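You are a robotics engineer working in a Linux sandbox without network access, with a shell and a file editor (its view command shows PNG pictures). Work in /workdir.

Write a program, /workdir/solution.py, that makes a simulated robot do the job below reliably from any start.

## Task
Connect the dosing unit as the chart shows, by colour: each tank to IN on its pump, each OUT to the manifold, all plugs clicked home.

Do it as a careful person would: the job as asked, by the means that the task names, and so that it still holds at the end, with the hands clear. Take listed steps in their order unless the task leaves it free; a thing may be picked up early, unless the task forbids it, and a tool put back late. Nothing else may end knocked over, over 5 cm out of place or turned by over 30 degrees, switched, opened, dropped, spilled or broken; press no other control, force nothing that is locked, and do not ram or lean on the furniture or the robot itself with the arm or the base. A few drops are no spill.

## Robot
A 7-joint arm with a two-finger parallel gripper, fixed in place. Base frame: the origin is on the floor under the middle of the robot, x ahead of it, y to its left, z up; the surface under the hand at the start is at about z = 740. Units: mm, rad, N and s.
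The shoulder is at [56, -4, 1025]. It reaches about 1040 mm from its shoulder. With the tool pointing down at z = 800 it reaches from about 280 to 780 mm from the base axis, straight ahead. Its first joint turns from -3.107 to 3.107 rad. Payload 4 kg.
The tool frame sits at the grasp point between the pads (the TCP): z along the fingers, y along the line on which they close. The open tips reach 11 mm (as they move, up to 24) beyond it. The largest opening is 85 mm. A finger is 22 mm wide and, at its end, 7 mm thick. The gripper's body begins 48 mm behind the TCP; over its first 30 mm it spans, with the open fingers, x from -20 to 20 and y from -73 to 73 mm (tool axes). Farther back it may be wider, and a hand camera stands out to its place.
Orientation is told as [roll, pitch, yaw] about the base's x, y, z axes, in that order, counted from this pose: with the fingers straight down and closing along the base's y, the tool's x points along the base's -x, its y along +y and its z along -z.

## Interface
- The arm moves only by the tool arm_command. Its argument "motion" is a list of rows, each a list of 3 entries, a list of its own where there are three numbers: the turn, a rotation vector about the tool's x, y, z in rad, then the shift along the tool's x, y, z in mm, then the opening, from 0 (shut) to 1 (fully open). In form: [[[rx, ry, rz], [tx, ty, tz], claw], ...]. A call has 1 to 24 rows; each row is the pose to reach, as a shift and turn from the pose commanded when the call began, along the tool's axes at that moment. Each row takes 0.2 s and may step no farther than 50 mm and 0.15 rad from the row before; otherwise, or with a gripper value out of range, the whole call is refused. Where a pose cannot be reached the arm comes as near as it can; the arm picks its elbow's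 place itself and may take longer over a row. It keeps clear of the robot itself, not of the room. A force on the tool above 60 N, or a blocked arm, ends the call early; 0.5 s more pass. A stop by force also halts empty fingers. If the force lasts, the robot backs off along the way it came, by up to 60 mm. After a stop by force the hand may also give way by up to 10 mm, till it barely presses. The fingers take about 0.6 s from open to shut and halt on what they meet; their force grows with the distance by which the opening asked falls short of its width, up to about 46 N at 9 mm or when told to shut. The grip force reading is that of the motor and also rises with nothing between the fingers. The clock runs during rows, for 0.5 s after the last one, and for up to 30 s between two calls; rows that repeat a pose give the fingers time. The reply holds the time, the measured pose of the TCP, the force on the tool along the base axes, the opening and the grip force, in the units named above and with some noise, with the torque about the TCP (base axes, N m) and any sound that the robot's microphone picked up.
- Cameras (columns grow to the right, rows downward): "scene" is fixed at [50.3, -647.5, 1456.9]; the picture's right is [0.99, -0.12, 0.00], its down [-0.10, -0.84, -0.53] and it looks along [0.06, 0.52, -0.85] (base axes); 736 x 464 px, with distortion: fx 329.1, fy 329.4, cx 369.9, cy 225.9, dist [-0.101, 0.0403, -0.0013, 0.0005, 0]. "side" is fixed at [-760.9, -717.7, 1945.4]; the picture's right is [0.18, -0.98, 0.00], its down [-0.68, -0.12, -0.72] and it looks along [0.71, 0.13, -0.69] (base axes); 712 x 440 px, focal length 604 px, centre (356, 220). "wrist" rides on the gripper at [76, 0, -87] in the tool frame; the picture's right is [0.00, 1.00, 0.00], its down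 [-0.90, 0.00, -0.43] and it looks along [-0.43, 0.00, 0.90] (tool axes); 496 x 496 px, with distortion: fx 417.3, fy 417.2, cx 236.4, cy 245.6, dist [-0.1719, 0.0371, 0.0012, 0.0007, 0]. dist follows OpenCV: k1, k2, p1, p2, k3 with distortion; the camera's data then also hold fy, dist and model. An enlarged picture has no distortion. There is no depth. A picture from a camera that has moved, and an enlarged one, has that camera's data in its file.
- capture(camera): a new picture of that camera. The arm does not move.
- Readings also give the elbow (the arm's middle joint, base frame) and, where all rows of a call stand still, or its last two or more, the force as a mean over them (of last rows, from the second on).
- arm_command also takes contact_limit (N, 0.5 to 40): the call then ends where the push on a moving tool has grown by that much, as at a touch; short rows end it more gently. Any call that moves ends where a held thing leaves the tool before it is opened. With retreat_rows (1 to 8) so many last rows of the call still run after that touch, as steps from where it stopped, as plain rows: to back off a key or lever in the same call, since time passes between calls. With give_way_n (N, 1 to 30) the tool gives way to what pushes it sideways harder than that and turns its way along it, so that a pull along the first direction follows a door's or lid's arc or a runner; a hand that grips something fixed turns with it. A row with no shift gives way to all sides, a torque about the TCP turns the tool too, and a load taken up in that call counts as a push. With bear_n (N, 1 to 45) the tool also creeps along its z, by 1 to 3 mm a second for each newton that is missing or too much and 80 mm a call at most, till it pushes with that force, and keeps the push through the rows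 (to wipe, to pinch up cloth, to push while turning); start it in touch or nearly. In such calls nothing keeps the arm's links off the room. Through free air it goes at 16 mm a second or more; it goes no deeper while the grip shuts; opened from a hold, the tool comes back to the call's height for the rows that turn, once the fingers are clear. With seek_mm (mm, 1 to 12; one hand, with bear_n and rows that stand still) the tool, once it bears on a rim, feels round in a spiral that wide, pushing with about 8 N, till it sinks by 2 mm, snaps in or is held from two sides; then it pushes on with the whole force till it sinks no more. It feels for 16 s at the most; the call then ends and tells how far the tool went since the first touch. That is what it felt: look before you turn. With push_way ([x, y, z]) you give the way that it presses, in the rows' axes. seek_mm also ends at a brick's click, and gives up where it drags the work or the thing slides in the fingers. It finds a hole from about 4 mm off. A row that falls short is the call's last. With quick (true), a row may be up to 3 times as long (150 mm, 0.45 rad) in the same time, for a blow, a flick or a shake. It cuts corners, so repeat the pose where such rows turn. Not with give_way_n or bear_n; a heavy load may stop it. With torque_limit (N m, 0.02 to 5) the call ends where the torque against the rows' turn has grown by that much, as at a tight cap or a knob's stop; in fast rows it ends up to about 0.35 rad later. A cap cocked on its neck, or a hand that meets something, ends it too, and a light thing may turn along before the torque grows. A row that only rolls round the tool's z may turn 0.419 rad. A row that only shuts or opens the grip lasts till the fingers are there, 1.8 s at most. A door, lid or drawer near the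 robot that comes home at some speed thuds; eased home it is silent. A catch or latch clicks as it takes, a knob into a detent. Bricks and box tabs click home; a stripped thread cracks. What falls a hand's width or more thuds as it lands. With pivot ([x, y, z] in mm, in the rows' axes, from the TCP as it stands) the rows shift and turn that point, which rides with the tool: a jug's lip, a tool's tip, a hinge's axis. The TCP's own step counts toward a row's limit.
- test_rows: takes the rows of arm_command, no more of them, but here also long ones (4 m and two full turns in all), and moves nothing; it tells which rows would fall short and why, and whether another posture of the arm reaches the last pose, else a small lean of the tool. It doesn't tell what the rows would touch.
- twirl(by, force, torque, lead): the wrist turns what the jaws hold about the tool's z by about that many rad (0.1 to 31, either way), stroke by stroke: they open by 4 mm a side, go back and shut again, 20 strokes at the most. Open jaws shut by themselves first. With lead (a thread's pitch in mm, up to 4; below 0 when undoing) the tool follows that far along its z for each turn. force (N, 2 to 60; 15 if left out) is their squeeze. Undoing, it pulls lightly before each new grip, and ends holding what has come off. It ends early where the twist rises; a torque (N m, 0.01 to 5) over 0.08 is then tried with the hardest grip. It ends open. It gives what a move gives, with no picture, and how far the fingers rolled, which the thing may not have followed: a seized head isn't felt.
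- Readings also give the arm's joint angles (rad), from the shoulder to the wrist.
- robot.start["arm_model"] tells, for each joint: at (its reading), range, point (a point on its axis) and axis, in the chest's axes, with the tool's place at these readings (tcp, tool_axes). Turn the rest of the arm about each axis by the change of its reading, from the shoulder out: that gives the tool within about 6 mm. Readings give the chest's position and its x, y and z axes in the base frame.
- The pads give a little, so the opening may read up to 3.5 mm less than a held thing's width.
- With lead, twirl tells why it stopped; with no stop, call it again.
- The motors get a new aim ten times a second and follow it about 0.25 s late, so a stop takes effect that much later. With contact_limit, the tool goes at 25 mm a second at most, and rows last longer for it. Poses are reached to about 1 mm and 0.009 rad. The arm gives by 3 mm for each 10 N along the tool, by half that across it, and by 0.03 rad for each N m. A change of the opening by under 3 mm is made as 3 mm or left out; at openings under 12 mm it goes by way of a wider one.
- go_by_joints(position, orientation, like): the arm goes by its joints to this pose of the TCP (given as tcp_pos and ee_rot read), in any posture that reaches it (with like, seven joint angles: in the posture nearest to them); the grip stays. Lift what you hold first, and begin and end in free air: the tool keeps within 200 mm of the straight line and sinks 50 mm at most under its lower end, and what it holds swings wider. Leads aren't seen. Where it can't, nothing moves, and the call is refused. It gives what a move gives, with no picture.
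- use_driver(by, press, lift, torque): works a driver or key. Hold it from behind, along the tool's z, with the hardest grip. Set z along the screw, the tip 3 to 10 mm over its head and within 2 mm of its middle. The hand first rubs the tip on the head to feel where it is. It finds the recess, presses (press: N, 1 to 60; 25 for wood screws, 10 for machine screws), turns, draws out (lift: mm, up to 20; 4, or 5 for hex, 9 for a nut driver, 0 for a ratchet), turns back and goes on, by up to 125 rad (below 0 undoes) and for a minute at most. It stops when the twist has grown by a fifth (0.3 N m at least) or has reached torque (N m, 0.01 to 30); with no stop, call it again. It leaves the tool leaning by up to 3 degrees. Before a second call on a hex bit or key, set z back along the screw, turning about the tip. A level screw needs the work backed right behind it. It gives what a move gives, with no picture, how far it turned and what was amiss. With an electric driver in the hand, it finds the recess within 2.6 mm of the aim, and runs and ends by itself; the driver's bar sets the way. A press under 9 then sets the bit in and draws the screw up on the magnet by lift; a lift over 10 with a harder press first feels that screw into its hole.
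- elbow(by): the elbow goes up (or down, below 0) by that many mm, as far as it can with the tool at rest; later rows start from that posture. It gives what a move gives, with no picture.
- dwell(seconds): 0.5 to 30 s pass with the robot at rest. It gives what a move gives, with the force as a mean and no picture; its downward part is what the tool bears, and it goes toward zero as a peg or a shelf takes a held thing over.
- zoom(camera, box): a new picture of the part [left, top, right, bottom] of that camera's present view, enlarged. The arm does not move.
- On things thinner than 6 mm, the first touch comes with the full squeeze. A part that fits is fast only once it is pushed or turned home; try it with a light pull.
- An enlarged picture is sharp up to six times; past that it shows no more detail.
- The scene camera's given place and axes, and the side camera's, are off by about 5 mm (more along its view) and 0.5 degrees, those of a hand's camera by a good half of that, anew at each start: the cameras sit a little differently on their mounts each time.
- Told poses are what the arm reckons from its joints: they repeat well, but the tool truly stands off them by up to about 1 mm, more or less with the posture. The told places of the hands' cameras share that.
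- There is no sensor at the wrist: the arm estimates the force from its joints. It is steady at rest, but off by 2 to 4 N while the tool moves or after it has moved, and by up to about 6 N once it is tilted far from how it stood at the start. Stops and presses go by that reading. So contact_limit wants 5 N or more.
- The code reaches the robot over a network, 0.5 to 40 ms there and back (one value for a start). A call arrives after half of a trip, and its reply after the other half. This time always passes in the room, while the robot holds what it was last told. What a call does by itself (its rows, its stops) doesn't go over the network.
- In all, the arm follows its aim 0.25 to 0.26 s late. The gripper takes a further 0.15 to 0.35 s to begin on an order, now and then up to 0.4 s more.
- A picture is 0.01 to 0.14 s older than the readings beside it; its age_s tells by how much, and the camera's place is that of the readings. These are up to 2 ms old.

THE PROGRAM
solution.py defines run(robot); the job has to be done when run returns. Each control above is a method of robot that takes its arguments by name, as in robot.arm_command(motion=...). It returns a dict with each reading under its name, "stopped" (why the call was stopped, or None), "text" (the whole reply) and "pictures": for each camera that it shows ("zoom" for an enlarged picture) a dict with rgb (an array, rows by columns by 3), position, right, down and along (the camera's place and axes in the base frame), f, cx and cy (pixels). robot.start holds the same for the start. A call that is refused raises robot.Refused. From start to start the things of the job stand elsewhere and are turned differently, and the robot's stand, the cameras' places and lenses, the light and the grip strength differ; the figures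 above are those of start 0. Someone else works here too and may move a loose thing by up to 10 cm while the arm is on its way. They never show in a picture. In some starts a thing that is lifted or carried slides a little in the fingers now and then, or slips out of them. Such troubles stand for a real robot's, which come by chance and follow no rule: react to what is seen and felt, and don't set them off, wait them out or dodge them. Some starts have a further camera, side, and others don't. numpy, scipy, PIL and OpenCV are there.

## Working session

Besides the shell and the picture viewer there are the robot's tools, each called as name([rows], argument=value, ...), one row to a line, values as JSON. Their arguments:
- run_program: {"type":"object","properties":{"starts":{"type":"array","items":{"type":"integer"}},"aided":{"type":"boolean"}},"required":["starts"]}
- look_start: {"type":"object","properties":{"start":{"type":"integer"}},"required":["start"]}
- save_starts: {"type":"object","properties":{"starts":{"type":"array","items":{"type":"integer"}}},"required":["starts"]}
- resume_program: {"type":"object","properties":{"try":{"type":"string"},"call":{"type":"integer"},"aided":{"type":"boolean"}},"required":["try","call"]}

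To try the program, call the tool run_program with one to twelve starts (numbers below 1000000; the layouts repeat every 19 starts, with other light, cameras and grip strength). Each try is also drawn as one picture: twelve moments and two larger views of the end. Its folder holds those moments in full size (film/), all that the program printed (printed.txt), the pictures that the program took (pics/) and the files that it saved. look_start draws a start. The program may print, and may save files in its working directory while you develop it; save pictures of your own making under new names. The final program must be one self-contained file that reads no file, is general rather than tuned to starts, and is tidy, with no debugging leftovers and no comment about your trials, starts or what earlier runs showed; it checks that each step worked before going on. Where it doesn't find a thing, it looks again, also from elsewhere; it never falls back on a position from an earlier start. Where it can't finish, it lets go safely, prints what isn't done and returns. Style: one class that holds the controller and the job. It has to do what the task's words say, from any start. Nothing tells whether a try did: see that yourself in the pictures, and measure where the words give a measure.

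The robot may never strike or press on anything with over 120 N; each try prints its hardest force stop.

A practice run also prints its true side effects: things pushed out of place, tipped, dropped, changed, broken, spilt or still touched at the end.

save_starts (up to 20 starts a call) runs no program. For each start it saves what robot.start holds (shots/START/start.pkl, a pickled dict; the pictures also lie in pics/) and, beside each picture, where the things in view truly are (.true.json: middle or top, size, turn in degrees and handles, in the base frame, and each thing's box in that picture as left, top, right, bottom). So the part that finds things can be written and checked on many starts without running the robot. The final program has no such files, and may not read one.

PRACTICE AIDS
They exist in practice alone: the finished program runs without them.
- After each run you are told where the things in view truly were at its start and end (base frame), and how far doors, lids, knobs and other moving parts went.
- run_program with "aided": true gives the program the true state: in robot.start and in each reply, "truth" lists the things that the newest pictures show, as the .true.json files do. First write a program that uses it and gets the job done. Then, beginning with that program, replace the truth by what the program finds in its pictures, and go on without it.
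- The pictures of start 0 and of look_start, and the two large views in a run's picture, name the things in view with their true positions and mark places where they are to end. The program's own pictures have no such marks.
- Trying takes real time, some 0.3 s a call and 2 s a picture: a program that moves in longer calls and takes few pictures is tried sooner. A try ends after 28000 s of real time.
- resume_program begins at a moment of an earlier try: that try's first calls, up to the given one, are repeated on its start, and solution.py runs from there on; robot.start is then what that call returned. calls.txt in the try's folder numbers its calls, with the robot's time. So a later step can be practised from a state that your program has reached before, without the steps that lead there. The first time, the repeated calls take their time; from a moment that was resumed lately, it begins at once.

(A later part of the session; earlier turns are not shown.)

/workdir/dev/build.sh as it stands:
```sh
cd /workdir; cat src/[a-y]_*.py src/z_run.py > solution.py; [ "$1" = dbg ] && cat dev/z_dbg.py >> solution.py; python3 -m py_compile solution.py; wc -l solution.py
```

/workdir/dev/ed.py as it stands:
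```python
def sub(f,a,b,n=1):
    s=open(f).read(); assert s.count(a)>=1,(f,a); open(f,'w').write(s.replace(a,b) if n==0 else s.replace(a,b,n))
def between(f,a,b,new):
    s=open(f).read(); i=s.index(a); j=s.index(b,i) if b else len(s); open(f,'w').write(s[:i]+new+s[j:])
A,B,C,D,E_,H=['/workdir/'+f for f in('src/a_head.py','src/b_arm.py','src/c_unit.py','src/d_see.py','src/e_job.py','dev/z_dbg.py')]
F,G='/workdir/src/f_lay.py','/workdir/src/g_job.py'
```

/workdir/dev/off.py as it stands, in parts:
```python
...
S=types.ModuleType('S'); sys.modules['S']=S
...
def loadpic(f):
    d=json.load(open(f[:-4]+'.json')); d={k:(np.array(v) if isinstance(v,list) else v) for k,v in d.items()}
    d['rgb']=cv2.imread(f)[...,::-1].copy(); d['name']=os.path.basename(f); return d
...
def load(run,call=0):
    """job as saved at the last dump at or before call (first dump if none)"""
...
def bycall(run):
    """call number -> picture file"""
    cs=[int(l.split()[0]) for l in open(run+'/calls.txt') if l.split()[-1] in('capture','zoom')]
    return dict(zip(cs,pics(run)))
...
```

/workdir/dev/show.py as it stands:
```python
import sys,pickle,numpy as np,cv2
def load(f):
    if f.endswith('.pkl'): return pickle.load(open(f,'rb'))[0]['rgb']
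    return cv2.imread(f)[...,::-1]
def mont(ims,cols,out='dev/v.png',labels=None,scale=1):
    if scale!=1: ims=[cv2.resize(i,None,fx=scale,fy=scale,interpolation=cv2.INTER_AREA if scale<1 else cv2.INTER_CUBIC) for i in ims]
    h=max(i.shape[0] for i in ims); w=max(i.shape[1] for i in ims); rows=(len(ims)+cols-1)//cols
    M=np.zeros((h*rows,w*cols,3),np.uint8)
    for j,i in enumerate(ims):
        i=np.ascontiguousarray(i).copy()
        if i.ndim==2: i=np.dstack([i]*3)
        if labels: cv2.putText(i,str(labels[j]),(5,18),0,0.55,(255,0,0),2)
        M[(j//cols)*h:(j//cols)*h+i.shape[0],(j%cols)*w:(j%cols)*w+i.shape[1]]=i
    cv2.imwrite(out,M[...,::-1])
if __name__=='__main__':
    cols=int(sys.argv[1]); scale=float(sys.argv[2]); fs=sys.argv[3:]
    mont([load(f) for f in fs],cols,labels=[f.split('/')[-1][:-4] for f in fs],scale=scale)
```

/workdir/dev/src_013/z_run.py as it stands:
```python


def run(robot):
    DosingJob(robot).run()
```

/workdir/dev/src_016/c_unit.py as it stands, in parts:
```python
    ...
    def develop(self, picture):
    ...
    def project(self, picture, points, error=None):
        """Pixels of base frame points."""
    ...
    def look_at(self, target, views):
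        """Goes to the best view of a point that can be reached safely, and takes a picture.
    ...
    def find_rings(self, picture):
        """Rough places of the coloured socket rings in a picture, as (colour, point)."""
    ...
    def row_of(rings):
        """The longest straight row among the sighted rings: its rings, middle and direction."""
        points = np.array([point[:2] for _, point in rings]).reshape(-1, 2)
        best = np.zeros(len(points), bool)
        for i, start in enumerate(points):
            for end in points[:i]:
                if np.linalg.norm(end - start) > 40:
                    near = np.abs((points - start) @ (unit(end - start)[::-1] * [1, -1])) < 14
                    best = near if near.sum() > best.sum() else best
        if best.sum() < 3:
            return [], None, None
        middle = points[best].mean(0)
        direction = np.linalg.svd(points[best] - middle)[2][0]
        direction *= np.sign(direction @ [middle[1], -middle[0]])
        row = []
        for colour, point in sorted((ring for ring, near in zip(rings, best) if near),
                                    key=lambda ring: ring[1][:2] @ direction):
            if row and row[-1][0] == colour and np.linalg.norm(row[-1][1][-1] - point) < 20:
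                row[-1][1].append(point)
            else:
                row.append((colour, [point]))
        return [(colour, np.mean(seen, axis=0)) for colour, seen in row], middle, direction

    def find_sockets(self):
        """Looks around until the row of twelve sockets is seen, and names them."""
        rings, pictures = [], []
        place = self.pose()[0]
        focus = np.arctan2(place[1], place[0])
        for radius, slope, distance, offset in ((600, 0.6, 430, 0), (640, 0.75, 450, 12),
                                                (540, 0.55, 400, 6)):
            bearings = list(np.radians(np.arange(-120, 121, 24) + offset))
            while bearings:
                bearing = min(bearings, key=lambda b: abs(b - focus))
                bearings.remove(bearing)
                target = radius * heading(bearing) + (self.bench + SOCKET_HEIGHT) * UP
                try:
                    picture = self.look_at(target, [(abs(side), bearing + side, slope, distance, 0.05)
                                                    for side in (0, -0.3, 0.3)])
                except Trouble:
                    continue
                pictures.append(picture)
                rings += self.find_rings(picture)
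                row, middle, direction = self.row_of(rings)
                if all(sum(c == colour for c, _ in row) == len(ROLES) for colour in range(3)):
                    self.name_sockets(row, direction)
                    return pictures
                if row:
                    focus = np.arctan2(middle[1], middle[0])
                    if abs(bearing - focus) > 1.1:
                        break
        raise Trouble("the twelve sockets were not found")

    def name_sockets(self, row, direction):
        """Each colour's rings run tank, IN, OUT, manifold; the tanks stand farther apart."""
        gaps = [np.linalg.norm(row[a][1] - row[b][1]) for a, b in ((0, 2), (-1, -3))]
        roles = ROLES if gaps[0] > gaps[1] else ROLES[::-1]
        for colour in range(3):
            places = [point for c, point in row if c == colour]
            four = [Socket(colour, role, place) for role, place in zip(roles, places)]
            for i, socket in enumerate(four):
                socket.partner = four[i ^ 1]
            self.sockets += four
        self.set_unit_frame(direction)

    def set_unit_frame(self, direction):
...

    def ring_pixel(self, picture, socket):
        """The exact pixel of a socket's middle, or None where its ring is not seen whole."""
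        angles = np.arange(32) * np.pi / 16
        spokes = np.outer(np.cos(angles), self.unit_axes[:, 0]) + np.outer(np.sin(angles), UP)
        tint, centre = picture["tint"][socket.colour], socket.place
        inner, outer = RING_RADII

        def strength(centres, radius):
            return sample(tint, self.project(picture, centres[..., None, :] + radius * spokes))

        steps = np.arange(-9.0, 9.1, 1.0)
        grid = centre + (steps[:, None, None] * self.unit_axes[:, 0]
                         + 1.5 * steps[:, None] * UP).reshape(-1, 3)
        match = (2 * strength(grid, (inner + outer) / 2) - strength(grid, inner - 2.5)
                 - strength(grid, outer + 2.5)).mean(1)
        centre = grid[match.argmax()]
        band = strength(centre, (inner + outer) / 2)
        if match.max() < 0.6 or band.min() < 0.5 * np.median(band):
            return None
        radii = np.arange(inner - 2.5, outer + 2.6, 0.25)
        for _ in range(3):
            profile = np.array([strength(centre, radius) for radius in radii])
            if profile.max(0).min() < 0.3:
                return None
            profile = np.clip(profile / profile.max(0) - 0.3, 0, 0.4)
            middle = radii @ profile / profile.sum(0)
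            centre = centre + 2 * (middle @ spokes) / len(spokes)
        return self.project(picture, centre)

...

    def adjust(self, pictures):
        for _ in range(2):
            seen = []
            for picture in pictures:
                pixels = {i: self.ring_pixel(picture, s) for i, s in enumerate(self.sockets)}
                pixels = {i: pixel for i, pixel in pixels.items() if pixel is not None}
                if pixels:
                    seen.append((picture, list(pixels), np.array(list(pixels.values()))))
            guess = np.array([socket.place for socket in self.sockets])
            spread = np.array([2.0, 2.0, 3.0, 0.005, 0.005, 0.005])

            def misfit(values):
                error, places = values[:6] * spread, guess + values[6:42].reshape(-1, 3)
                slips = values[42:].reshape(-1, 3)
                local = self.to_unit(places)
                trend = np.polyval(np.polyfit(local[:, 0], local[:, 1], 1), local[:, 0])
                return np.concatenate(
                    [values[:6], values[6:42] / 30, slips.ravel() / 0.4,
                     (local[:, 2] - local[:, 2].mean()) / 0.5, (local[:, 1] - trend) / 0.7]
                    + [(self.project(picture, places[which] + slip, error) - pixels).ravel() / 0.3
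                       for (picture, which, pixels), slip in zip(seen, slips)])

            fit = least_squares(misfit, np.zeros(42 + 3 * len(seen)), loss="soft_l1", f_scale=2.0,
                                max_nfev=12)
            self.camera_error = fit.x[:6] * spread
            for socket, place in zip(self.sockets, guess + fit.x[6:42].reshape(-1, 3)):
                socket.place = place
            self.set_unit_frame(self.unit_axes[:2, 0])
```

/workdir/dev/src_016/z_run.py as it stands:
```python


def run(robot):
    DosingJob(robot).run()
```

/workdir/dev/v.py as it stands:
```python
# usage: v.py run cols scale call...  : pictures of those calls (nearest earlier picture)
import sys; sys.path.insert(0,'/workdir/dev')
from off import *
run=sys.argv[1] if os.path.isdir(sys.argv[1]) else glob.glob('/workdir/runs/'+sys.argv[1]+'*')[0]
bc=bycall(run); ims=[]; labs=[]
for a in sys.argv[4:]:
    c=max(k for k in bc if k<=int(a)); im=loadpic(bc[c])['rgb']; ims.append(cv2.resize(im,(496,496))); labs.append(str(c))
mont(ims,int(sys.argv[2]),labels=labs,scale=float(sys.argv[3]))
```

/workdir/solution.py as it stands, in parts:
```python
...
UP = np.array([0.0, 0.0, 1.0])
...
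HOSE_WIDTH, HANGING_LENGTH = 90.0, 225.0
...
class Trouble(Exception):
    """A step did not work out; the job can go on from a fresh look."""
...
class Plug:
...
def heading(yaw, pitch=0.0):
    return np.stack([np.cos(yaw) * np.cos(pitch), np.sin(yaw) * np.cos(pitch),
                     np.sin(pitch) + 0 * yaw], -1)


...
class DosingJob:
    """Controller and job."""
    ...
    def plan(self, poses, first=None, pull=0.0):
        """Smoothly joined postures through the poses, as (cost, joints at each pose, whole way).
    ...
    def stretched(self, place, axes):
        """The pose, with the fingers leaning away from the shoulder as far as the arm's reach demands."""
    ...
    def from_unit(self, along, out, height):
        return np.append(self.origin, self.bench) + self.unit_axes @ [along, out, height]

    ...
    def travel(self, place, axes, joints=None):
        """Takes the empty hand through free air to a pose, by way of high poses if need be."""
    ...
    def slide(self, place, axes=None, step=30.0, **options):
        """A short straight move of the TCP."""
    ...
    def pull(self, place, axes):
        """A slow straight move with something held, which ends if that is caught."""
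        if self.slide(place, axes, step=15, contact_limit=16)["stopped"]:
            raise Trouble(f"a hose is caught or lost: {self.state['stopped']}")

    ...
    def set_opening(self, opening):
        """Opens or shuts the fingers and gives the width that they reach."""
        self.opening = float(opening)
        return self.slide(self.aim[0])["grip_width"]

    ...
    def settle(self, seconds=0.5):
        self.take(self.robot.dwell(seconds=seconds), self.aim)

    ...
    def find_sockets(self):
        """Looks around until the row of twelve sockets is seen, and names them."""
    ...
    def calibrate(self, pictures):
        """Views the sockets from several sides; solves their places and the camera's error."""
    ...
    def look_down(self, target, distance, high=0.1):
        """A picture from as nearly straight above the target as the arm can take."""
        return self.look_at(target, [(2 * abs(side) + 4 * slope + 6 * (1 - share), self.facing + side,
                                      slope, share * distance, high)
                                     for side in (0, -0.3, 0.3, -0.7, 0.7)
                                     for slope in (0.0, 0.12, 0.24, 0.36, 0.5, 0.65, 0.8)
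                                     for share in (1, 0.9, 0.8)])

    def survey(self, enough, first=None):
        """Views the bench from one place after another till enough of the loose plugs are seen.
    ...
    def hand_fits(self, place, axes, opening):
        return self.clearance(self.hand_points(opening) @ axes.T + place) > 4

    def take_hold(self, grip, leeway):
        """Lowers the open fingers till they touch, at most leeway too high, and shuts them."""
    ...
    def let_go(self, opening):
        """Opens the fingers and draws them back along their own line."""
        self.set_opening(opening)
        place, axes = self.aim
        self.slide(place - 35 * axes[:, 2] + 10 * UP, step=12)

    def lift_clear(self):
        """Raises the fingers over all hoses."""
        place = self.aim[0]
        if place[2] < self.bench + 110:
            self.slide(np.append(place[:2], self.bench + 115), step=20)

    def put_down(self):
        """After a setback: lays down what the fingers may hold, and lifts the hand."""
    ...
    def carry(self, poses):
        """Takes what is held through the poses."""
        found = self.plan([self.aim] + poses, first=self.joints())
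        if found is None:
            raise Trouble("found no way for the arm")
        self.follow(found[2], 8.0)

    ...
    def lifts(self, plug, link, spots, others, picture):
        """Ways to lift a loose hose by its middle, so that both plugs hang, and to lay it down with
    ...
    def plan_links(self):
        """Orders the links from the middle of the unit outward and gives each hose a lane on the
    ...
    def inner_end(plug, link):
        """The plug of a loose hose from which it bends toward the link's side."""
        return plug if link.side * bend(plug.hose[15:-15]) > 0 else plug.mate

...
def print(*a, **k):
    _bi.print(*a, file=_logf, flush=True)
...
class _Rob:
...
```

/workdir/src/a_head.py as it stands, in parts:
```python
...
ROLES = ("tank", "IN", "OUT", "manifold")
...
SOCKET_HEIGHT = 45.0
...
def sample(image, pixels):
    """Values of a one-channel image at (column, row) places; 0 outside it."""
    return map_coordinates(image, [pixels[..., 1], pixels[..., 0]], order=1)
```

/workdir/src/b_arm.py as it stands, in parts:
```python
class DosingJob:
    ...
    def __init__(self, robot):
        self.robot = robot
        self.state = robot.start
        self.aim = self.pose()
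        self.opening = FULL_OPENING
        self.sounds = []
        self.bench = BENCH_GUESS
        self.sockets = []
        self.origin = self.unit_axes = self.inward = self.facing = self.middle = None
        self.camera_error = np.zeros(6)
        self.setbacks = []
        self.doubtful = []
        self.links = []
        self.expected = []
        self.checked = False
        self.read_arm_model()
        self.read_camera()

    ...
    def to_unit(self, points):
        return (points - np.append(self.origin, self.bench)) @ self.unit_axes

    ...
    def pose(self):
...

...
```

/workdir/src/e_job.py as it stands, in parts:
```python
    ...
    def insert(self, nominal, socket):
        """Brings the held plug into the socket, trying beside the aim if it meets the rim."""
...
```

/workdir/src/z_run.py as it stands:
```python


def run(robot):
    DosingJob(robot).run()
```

```bash
cd /workdir && cat > dev/x6.py <<'E'
WAYS = {'A': ((1.04, 1.25), (0.98, 0.98), (0.55, 0.84), (0.17, 0.5)),
        'C': ((1.12, 1.2), (1.12, 1.08), (0.75, 0.95), (0.4, 0.72), (0.12, 0.36)),
        'D': ((1.35, 1.2), (1.35, 1.1), (0.8, 0.95), (0.42, 0.72), (0.14, 0.36))}
def lay(job, plug, link, spot, name):
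    plug = job.inner_end(plug, link)
    picture = job.look_down(plug.hose[len(plug.hose) // 2], 360)
    for _, point, grip, poses in sorted(job.lifts(plug, link, [spot], [], picture), key=lambda o: o[0]):
        drop, axes = poses[-1]; ax = spot.axis
        off = (np.linalg.norm(plug.hose - point, axis=1).argmin() - len(plug.hose) // 2) * 5
        way = [job.stretched(drop + r * HANGING_LENGTH * ax + h * (HANGING_LENGTH + abs(off)) * UP, axes) for r, h in WAYS[name]]
        poses = [(grip.place + 75 * UP, grip.axes), *poses[:2], *way, (drop + 15 * UP, axes)]
        found = job.plan(poses, pull=0.05)
        if found and all(job.hand_fits(*pose, grip.opening) for pose, _ in found[2]): break
    else: raise Trouble('no way')
    job.set_opening(grip.opening); job.travel(*poses[0], found[1][0]); job.slide(grip.place + 50 * UP, grip.axes)
    job.take_hold(grip, 8.0)
    for p in poses[1:3]: job.pull(*p)
    job.carry(poses[3:4]); job.settle(3.0); job.carry(poses[4:])
    job.slide(drop, step=2, contact_limit=7); job.let_go(grip.opening); job.lift_clear()
    tilt = way[1][1] @ axes.T @ UP
    return 'off %d lean %.2f tilt %.2f' % (off, np.arcsin(grip.axes[2, 0]), tilt @ np.cross(ax, UP) * link.side)
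def run(robot):
    job = DosingJob(_Rob(robot)); job.calibrate(job.find_sockets()); job.plan_links()
    n = 0
    for link in job.links[-2:]:
        at = job.from_unit(job.middle + link.side * 350, 100, 0); spot = None
        for i in range(10):
            job.setbacks = []
            try:
                plugs, pictures = job.survey(lambda seen: any(p.colour == 1 and p.mate for p in seen), at)
                plug = min([p for p in plugs if p.colour == 1 and isinstance(p.mate, Plug)], key=lambda p: np.linalg.norm(p.centre - at))
                if spot:
                    la = np.cross(spot.axis, UP) * link.side
                    e = sorted(((p.centre - spot.centre) @ la, (p.centre - spot.centre) @ spot.axis) for p in (plug, plug.mate))
                    print('LAND %s %d %s : %d %d %d %d' % (name, link.side, info, *e[0], *e[1]))
                if i == 9: break
                name = 'ACD'[n % 3]; n += 1
                spot = Plug(1, job.from_unit(job.middle + link.side * (455 - 20 * (i % 2)), 105, 8), heading(job.facing - link.side * (0.6 - 0.2 * (i % 2))))
                info = lay(job, plug, link, spot, name); at = spot.centre + 30 * link.side * job.unit_axes[:, 0]
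            except (Trouble, ValueError) as t:
                print('Trying again', t); spot = None
                with suppress(Trouble): job.put_down()
E
sh dev/build.sh dbg >/dev/null; cat dev/x6.py >> solution.py; python3 -m py_compile solution.py
```

```text
(no output)
```

run_program(starts=[74,75,69,67], aided=true)

```text
start 74: the program ran to its end; ended at 1003 s after 528 calls; force stops 0; side effects: none; picture: runs/021_start74/film.png
truly, at the start (base frame, mm): blue hose middle [267.0, 284.0, 744.0]; blue hose plug middle [388.0, 330.0, 748.0], turned -90.0 degrees; blue hose plug middle [389.0, 240.0, 748.0], turned -89.0 degrees; yellow hose middle [374.0, 180.0, 744.0]; yellow hose plug middle [504.0, 192.0, 748.0], turned -107.0 degrees; yellow hose plug middle [479.0, 106.0, 748.0], turned -107.0 degrees; green hose middle [374.0, -5.0, 744.0]; green hose plug middle [476.0, 49.0, 748.0], turned -68.0 degrees; green hose plug middle [509.0, -34.0, 748.0], turned -68.0 degrees; yellow hose middle [296.0, -78.0, 744.0]; yellow hose plug middle [425.0, -74.0, 748.0], turned -108.0 degrees; yellow hose plug middle [397.0, -159.0, 748.0], turned -108.0 degrees; green hose middle [359.0, -237.0, 744.0]; green hose plug middle [483.0, -199.0, 748.0], turned -93.0 degrees; green hose plug middle [478.0, -289.0, 748.0], turned -93.0 degrees; blue hose middle [384.0, -416.0, 744.0]
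truly, at the end (base frame, mm): blue hose middle [299.0, 443.0, 744.0]; blue hose plug middle [357.0, 558.0, 748.0], turned -30.0 degrees; blue hose plug middle [366.0, 542.0, 748.0], turned -32.0 degrees; yellow hose middle [374.0, 180.0, 744.0]; yellow hose plug middle [504.0, 192.0, 748.0], turned -107.0 degrees; yellow hose plug middle [479.0, 106.0, 748.0], turned -107.0 degrees; green hose middle [374.0, -5.0, 744.0]; green hose plug middle [476.0, 49.0, 748.0], turned -68.0 degrees; green hose plug middle [509.0, -34.0, 748.0], turned -68.0 degrees; yellow hose middle [296.0, -78.0, 744.0]; yellow hose plug middle [425.0, -74.0, 748.0], turned -108.0 degrees; yellow hose plug middle [397.0, -159.0, 748.0], turned -108.0 degrees; green hose middle [359.0, -237.0, 744.0]; green hose plug middle [483.0, -199.0, 748.0], turned -93.0 degrees; green hose plug middle [478.0, -289.0, 748.0], turned -93.0 degrees; blue hose middle [328.0, -423.0, 744.0]

start 75: the program ran to its end; ended at 1066 s after 508 calls; force stops 0; side effects: none; picture: runs/021_start75/film.png
truly, at the start (base frame, mm): blue hose middle [80.0, 572.0, 744.0]; blue hose plug middle [84.0, 702.0, 748.0], turned -22.0 degrees; blue hose plug middle [167.0, 669.0, 748.0], turned -22.0 degrees; yellow hose middle [200.0, 458.0, 744.0]; yellow hose plug middle [274.0, 565.0, 748.0], turned -55.0 degrees; yellow hose plug middle [325.0, 491.0, 748.0], turned -55.0 degrees; green hose middle [280.0, 312.0, 744.0]; green hose plug middle [325.0, 431.0, 748.0], turned -41.0 degrees; green hose plug middle [386.0, 385.0, 748.0], turned -36.0 degrees; yellow hose middle [301.0, 308.0, 746.0]; yellow hose plug middle [384.0, 418.0, 748.0], turned -55.0 degrees; yellow hose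 plug middle [427.0, 319.0, 748.0], turned -61.0 degrees; green hose middle [445.0, 263.0, 744.0]; green hose plug middle [523.0, 367.0, 748.0], turned -55.0 degrees; green hose plug middle [572.0, 292.0, 748.0], turned -57.0 degrees; blue hose middle [487.0, 134.0, 744.0]
truly, at the end (base frame, mm): blue hose middle [-65.0, 660.0, 744.0]; blue hose plug middle [-106.0, 783.0, 748.0], turned -7.0 degrees; blue hose plug middle [11.0, 777.0, 748.0], turned -13.0 degrees; yellow hose middle [200.0, 458.0, 744.0]; yellow hose plug middle [274.0, 565.0, 748.0], turned -55.0 degrees; yellow hose plug middle [325.0, 491.0, 748.0], turned -55.0 degrees; green hose middle [280.0, 312.0, 744.0]; green hose plug middle [325.0, 431.0, 748.0], turned -41.0 degrees; green hose plug middle [386.0, 385.0, 748.0], turned -36.0 degrees; yellow hose middle [301.0, 308.0, 746.0]; yellow hose plug middle [384.0, 418.0, 748.0], turned -55.0 degrees; yellow hose plug middle [427.0, 319.0, 748.0], turned -61.0 degrees; green hose middle [445.0, 263.0, 744.0]; green hose plug middle [523.0, 367.0, 748.0], turned -55.0 degrees; green hose plug middle [572.0, 292.0, 748.0], turned -57.0 degrees; blue hose middle [534.0, 73.0, 744.0]

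start 69: the program ran to its end; ended at 1100 s after 508 calls; force stops 0; side effects: none; picture: runs/021_start69/film.png
truly, at the start (base frame, mm): blue hose middle [420.0, 229.0, 744.0]; blue hose plug middle [522.0, 311.0, 748.0], turned -71.0 degrees; blue hose plug middle [550.0, 226.0, 748.0], turned -71.0 degrees; yellow hose middle [340.0, 158.0, 746.0]; yellow hose plug middle [470.0, 155.0, 749.0], turned -111.0 degrees; yellow hose plug middle [439.0, 74.0, 748.0], turned -112.0 degrees; green hose middle [419.0, 8.0, 748.0]; green hose plug middle [523.0, 91.0, 748.0], turned -75.0 degrees; green hose plug middle [545.0, 5.0, 748.0], turned -75.0 degrees; yellow hose middle [345.0, -166.0, 746.0]; yellow hose plug middle [475.0, -130.0, 748.0], turned -94.0 degrees; yellow hose plug middle [456.0, -236.0, 754.0], turned -102.0 degrees; green hose middle [402.0, -245.0, 744.0]; green hose plug middle [526.0, -288.0, 748.0], turned -129.0 degrees; green hose plug middle [468.0, -357.0, 748.0], turned -129.0 degrees; blue hose middle [455.0, -468.0, 744.0]
truly, at the end (base frame, mm): blue hose middle [364.0, 365.0, 744.0]; blue hose plug middle [398.0, 505.0, 748.0], turned -38.0 degrees; blue hose plug middle [505.0, 389.0, 748.0], turned -55.0 degrees; yellow hose middle [302.0, 197.0, 745.0]; yellow hose plug middle [411.0, 214.0, 750.0], turned 114.0 degrees; yellow hose plug middle [419.0, 178.0, 750.0], turned 66.0 degrees; green hose middle [418.0, 9.0, 746.0]; green hose plug middle [522.0, 91.0, 750.0], turned -77.0 degrees; green hose plug middle [545.0, 5.0, 748.0], turned -75.0 degrees; yellow hose middle [345.0, -166.0, 746.0]; yellow hose plug middle [475.0, -130.0, 748.0], turned -94.0 degrees; yellow hose plug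 middle [456.0, -236.0, 754.0], turned -102.0 degrees; green hose middle [402.0, -245.0, 744.0]; green hose plug middle [526.0, -288.0, 748.0], turned -129.0 degrees; green hose plug middle [468.0, -357.0, 748.0], turned -129.0 degrees; blue hose middle [380.0, -474.0, 744.0]

start 67: the program ran to its end; ended at 1092 s after 515 calls; force stops 0; side effects: none; picture: runs/021_start67/film.png
truly, at the start (base frame, mm): blue hose middle [-32.0, 561.0, 744.0]; blue hose plug middle [23.0, 678.0, 748.0], turned -45.0 degrees; blue hose plug middle [86.0, 615.0, 748.0], turned -45.0 degrees; yellow hose middle [57.0, 471.0, 744.0]; yellow hose plug middle [152.0, 559.0, 748.0], turned -67.0 degrees; yellow hose plug middle [187.0, 476.0, 748.0], turned -67.0 degrees; green hose middle [262.0, 284.0, 744.0]; green hose plug middle [303.0, 409.0, 748.0], turned -37.0 degrees; green hose plug middle [371.0, 352.0, 748.0], turned -38.0 degrees; yellow hose middle [301.0, 348.0, 750.0]; yellow hose plug middle [308.0, 478.0, 748.0], turned -23.0 degrees; yellow hose plug middle [393.0, 441.0, 748.0], turned -25.0 degrees; green hose middle [383.0, 255.0, 744.0]; green hose plug middle [449.0, 371.0, 748.0], turned -48.0 degrees; green hose plug middle [502.0, 298.0, 748.0], turned -47.0 degrees; blue hose middle [484.0, 163.0, 744.0]
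truly, at the end (base frame, mm): blue hose middle [-73.0, 662.0, 744.0]; blue hose plug middle [-141.0, 787.0, 748.0], turned 7.0 degrees; blue hose plug middle [-10.0, 780.0, 748.0], turned -5.0 degrees; yellow hose middle [57.0, 471.0, 744.0]; yellow hose plug middle [152.0, 559.0, 748.0], turned -67.0 degrees; yellow hose plug middle [187.0, 476.0, 748.0], turned -67.0 degrees; green hose middle [262.0, 284.0, 744.0]; green hose plug middle [303.0, 409.0, 748.0], turned -37.0 degrees; green hose plug middle [371.0, 352.0, 748.0], turned -38.0 degrees; yellow hose middle [301.0, 348.0, 750.0]; yellow hose plug middle [308.0, 478.0, 748.0], turned -23.0 degrees; yellow hose plug middle [393.0, 441.0, 748.0], turned -25.0 degrees; green hose middle [383.0, 255.0, 744.0]; green hose plug middle [449.0, 371.0, 748.0], turned -48.0 degrees; green hose plug middle [502.0, 298.0, 748.0], turned -47.0 degrees; blue hose middle [533.0, 74.0, 744.0]
```

```bash
cd /workdir; cat > dev/ls.py <<'E'
import sys,glob,re,numpy as np
R={}
for run in sorted(glob.glob('/workdir/runs/'+sys.argv[1]+'*')):
    o=[]
    for l in open(run+'/log.txt'):
        m=re.match(r'LAND (\w+) (-?1) off (-?\d+) lean (\S+) tilt (\S+) : (.*)',l)
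        if m:
            v=list(map(int,m[6].split())); R.setdefault(m[1],[]).append(v+[float(m[5])]); o.append('%s%s(%s):%d,%d'%(m[1],'LR'[m[2]=='1'],m[5],v[0],v[2]))
        elif 'Trying' in l: o.append('T')
    print(run[-2:],*o)
for k,v in R.items():
    v=np.array(v); print(k,len(v),'inner %.0f+-%.0f ahead %.0f | outer %.0f+-%.0f ahead %.0f | width %.0f+-%.0f'%(v[:,0].mean(),v[:,0].std(),v[:,1].mean(),v[:,2].mean(),v[:,2].std(),v[:,3].mean(),(v[:,2]-v[:,0]).mean(),(v[:,2]-v[:,0]).std()))
E
python3 dev/ls.py 021
```

```text
67 AL(-0.22):100,124 CL(-0.27):127,170 DL(-0.19):29,148 AL(-0.22):49,156 CL(-0.17):20,155 DL(-0.28):24,149 AL(-0.15):19,140 CL(-0.25):19,162 DL(-0.19):18,147 AR(0.00):-24,87 CR(-0.02):-31,96 DR(-0.01):-40,95 AR(0.00):-35,94 CR(-0.00):-40,95 DR(-0.04):-39,96 AR(0.00):-33,97 CR(-0.02):-33,98 DR(-0.01):-40,91
69 AL(-0.01):37,149 CL(-0.02):-1,159 DL(-0.04):-2,162 AL(-0.00):5,147 CL(-0.01):0,159 DL(-0.06):-1,152 AL(-0.00):-5,146 CL(-0.02):0,160 DL(-0.04):-2,153 AR(-0.08):-13,96 CR(-0.15):-31,103 DR(-0.13):-24,107 AR(-0.09):-23,111 CR(-0.10):-34,100 DR(-0.18):-34,99 AR(-0.08):-25,105 CR(-0.15):-22,112 DR(-0.13):-44,102
74 AL(-0.03):0,165 CL(-0.18):89,166 DL(-0.12):-134,141 T T T T T T AR(0.00):-21,94 CR(-0.05):-40,95 DR(-0.08):-47,97 AR(0.00):-32,95 CR(-0.05):-33,99 DR(-0.11):-48,98 AR(0.00):-32,96 CR(-0.05):-34,99 DR(-0.08):-46,96
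75 AL(-0.15):4,133 CL(-0.25):14,131 DL(-0.19):-1,127 AL(-0.22):32,129 CL(-0.17):0,140 DL(-0.28):7,144 AL(-0.15):1,133 CL(-0.25):9,144 DL(-0.19):-2,113 AR(0.00):-16,96 CR(-0.02):-29,99 DR(-0.01):-32,103 AR(0.00):-31,98 CR(-0.00):-34,98 DR(-0.04):-28,99 AR(0.00):-30,96 CR(-0.02):-23,99 DR(-0.01):-35,95
A 22 inner -3+-33 ahead -9 | outer 118+-24 ahead -20 | width 121+-26
C 22 inner -5+-41 ahead -11 | outer 124+-29 ahead -17 | width 129+-25
D 22 inner -24+-34 ahead 6 | outer 119+-25 ahead -13 | width 142+-31
```

```bash
cd /workdir
cat > dev/t12.py <<'E'
# offline: rings found in the search pictures of a run, in true unit coordinates
import sys; sys.path.insert(0,'/workdir/dev')
from off import *
run=glob.glob('/workdir/runs/'+sys.argv[1]+'*')[0]; job,_=load(run,0); bc=bycall(run)
n=int(sorted(glob.glob(run+'/job_*'))[0][-8:-4]); cal=int(re.search(r'#(\d+) t\d+ calibrate',open(run+'/log.txt').read())[1])
for c in bc:
    if c<=n:
        p=job.develop(loadpic(bc[c])); r=job.find_rings(p)
        print(c,'S' if c<cal else 'C',*['%s%d/%d'%('ybg'[k],*job.to_unit(x)[:2]) for k,x in sorted(r,key=lambda r:job.to_unit(r[1])[0])],'| px',*['%s%d'%('ybg'[s.colour],job.to_unit(s.place)[0]) for s in job.sockets if job.ring_pixel(p,s) is not None])
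E
python3 dev/t12.py 019_start73; python3 dev/v.py 019_start73 4 0.8 $(grep capture runs/019_start73/calls.txt | awk '$1<22{print $1}')
```

```text
3 S b0/0 y41/-15 g90/0 y187/0 y234/0 b281/0 b327/0 g374/0 | px y187 y234 b0 b280 b327 g89 g374
6 S y187/0 y234/0 b281/0 b328/0 g375/0 g422/0 y514/0 b569/0 g624/0 | px y187 y234 y514 b280 b327 b569 g374 g421 g624
9 C y514/0 b569/0 g624/0 | px y514 b569 g624
14 C g374/0 g421/0 y514/0 b569/0 g624/0 | px y514 b569 g374 g421 g624
17 C y186/0 y233/0 b281/0 b328/0 g375/0 g422/0 y515/0 b570/0 | px y187 y234 y514 b280 b327 b569 g374 g421
22 C y187/0 y234/0 b281/0 b327/0 g374/0 g421/0 | px y187 y234 b280 b327 g374 g421
25 C y-88/0 b0/0 g90/0 y187/0 y234/0 b281/0 | px y187 y234 b0 b280 g89
28 C y-89/0 b0/0 g89/0 | px b0 g89
```

View /workdir/dev/v.png

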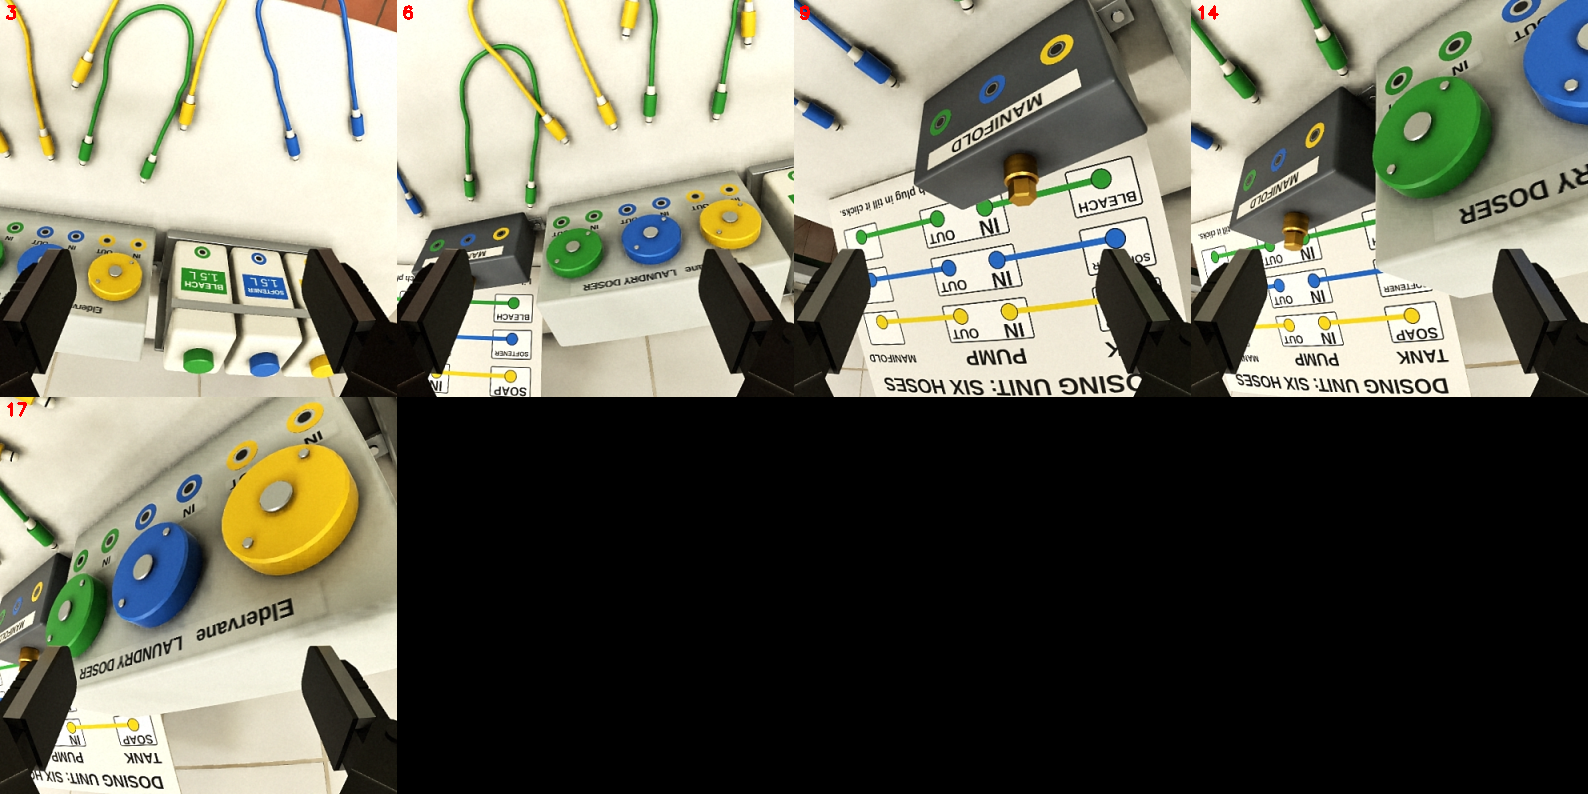

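```bash
cd /workdir && python3 - <<'E'
import sys; sys.path.insert(0,'/workdir/dev')
from ed import *
between(C,'    def find_sockets(','    def name_sockets(','''    def find_sockets(self):
        """Looks around until the row of twelve sockets is seen, and names them. Gives the pictures."""
        self.sockets, rings, pictures = [], [], []
        place = self.pose()[0]
        focus = np.arctan2(place[1], place[0])
        for radius, slope, distance in ((600, 0.6, 430), (640, 0.75, 450), (540, 0.55, 400)):
            bearings = list(focus + np.radians(np.arange(-168, 169, 24) + self.random.uniform(-12, 12) * bool(self.failures or pictures)))
            while bearings:
                bearing = min(bearings, key=lambda b: abs(b - focus))
                bearings.remove(bearing)
                target = radius * heading(bearing) + (self.bench + SOCKET_HEIGHT) * UP
                try:
                    picture = self.look_at(target, [(abs(side), bearing + side, slope, distance, 0.05)
                                                    for side in (0, -0.3, 0.3)])
                except Trouble:
                    continue
                pictures.append(picture)
                rings += self.find_rings(picture)
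                row, middle, along = self.row_of(rings)
                row = [(colour, point) for colour, point in row
                       if any(self.ring_pixel(seen, colour, point, along) is not None for seen in pictures)]
                if all(sum(c == colour for c, _ in row) == len(ROLES) for colour in range(3)):
                    self.name_sockets(row, along[:2])
                    return pictures
                if row:
                    focus = np.arctan2(middle[1], middle[0])
                    if abs(bearing - focus) > 1.1:
                        break
        raise Trouble("the twelve sockets were not found")

''')
sub(C,'''bearings = list(focus + np.radians(np.arange(-168, 169, 24) + self.random.uniform(-12, 12) * bool(self.failures or pictures)))''','''bearings = list(np.radians(np.arange(-120, 121, 24) + self.random.uniform(-12, 12)))''')
sub(C,'''for colour, seen in row], middle, direction''','''for colour, seen in row], middle, np.append(direction, 0.0)''')
sub(C,'''    def ring_pixel(self, picture, socket):
        """The exact pixel of a socket's middle, or None where its ring is not seen whole."""''','''    def ring_pixel(self, picture, colour, centre, along):
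        """The exact pixel of the middle of a socket in a row along that way, or None where no whole
        ring is seen there."""''')
sub(C,'''np.outer(np.cos(angles), self.unit_axes[:, 0]) + np.outer(np.sin(angles), UP)
        tint, centre = picture["tint"][socket.colour], socket.place
''','''np.outer(np.cos(angles), along) + np.outer(np.sin(angles), UP)
''')
sub(C,'return sample(tint, self.project(picture, centres[..., None, :] + radius * spokes))','return sample(picture["tint"][colour], self.project(picture, centres[..., None, :] + radius * spokes))')
sub(C,'''(steps[:, None, None] * self.unit_axes[:, 0]
                         + 1.5 * steps[:, None] * UP)''','''(steps[:, None, None] * along + 1.5 * steps[:, None] * UP)''')
sub(C,'''{i: self.ring_pixel(picture, s) for i, s in enumerate(self.sockets)}''','''{i: self.ring_pixel(picture, s.colour, s.place, self.unit_axes[:, 0])
                          for i, s in enumerate(self.sockets)}''')
sub(C,'''    def adjust(self, pictures):
''','''    def adjust(self, pictures):
        """Fits the sockets and the camera to the pictures. Two of them at least must bear out each socket."""
''')
sub(C,'''            self.set_unit_frame(self.unit_axes[:2, 0])
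''','''            self.set_unit_frame(self.unit_axes[:2, 0])
        agreeing = [i for picture, which, pixels in seen for i, pixel in zip(which, pixels)
                    if np.linalg.norm(self.project(picture, self.sockets[i].place) - pixel) < 3]
        if min(agreeing.count(i) for i in range(len(self.sockets))) < 2:
            raise Trouble("a socket was not seen from two sides")
''')
sub(A,'''        self.checked = False
''','''        self.checked = False
        self.random = np.random.default_rng(0)
''')
E
cat > dev/t13.py <<'E'
# offline: socket search + calibration on logged pictures
import sys,time; sys.path.insert(0,'/workdir/dev')
from off import *
for pre in sys.argv[1:]:
  for run in sorted(glob.glob('/workdir/runs/'+pre+'*')):
    job,_=load(run,0); bc=bycall(run); old=job.sockets; ref,_=load(run,0)
    n=int(sorted(glob.glob(run+'/job_*'))[0][-8:-4]); cal=int(re.search(r'#(\d+) t\d+ calibrate',open(run+'/log.txt').read())[1])
    job.bench=740.; job.camera_error=np.zeros(6); job.random=np.random.default_rng(0)
    ps=[job.develop(loadpic(bc[c])) for c in bc if c<=n]; ns=sum(c<cal for c in bc); it=iter(ps)
    def la(*a):
        try: return next(it)
        except StopIteration: raise S.Trouble('x')
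    job.look_at=la; t=time.time()
    try:
        got=job.find_sockets(); job.adjust(ps)
        cnt=[sum(job.ring_pixel(p,s.colour,s.place,job.unit_axes[:,0]) is not None for p in ps) for s in job.sockets]
        print(run[-2:],'search',len(got),'was',ns,'min views',min(cnt),'diff %.1f'%max(np.linalg.norm(a.place-b.place) for a,b in zip(old,job.sockets)),'%.0fs'%(time.time()-t),end=' | ')
    except S.Trouble as e: print(run[-2:],'FAIL',e,end=' | ')
E
(python3 dev/t13.py 019 015 > /tmp/a.txt 2>&1 & python3 dev/t13.py 016 013_start4 > /tmp/b.txt 2>&1; wait); cat /tmp/a.txt /tmp/b.txt
```

```text
64 search 4 was 4 min views 2 diff 0.0 11s | 65 search 8 was 3 min views 2 diff 0.0 4s | 72 search 3 was 3 min views 2 diff 0.0 4s | 73 search 7 was 2 min views 2 diff 132.5 5s | 74 search 7 was 7 min views 3 diff 0.0 5s | 75 search 3 was 3 min views 3 diff 0.0 4s | 76 search 3 was 3 min views 2 diff 0.0 5s | 77 search 7 was 7 min views 3 diff 0.0 6s | 58 search 7 was 7 min views 4 diff 0.0 5s | 59 search 3 was 3 min views 2 diff 0.0 4s | 60 search 3 was 3 min views 3 diff 0.0 4s | 61 search 2 was 2 min views 3 diff 0.0 8s | 62 search 3 was 3 min views 3 diff 0.0 3s | 63 search 3 was 3 min views 3 diff 0.0 3s | 64 search 4 was 4 min views 2 diff 0.0 11s | 65 search 6 was 3 min views 2 diff 0.0 4s | 66 search 3 was 3 min views 2 diff 0.0 3s | 67 search 4 was 4 min views 3 diff 0.0 3s | 68 search 9 was 9 min views 3 diff 0.0 6s | 69 search 3 was 3 min views 2 diff 0.0 3s | 70 search 3 was 3 min views 2 diff 0.0 6s | 71 search 4 was 4 min views 3 diff 0.0 3s | 46 search 4 was 3 min views 2 diff 0.0 3s | 47 search 8 was 8 min views 4 diff 0.0 6s | 48 search 3 was 3 min views 3 diff 0.0 5s | 49 search 3 was 3 min views 3 diff 0.0 9s | Traceback (most recent call last):
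  File "<stdin>", line 60, in <module>
  File "/workdir/dev/ed.py", line 2, in sub
    s=open(f).read(); assert s.count(a)>=1,(f,a); open(f,'w').write(s.replace(a,b) if n==0 else s.replace(a,b,n))
                             ^^^^^^^^^^^^^
AssertionError: ('/workdir/src/a_head.py', '        self.checked = False\n')
```

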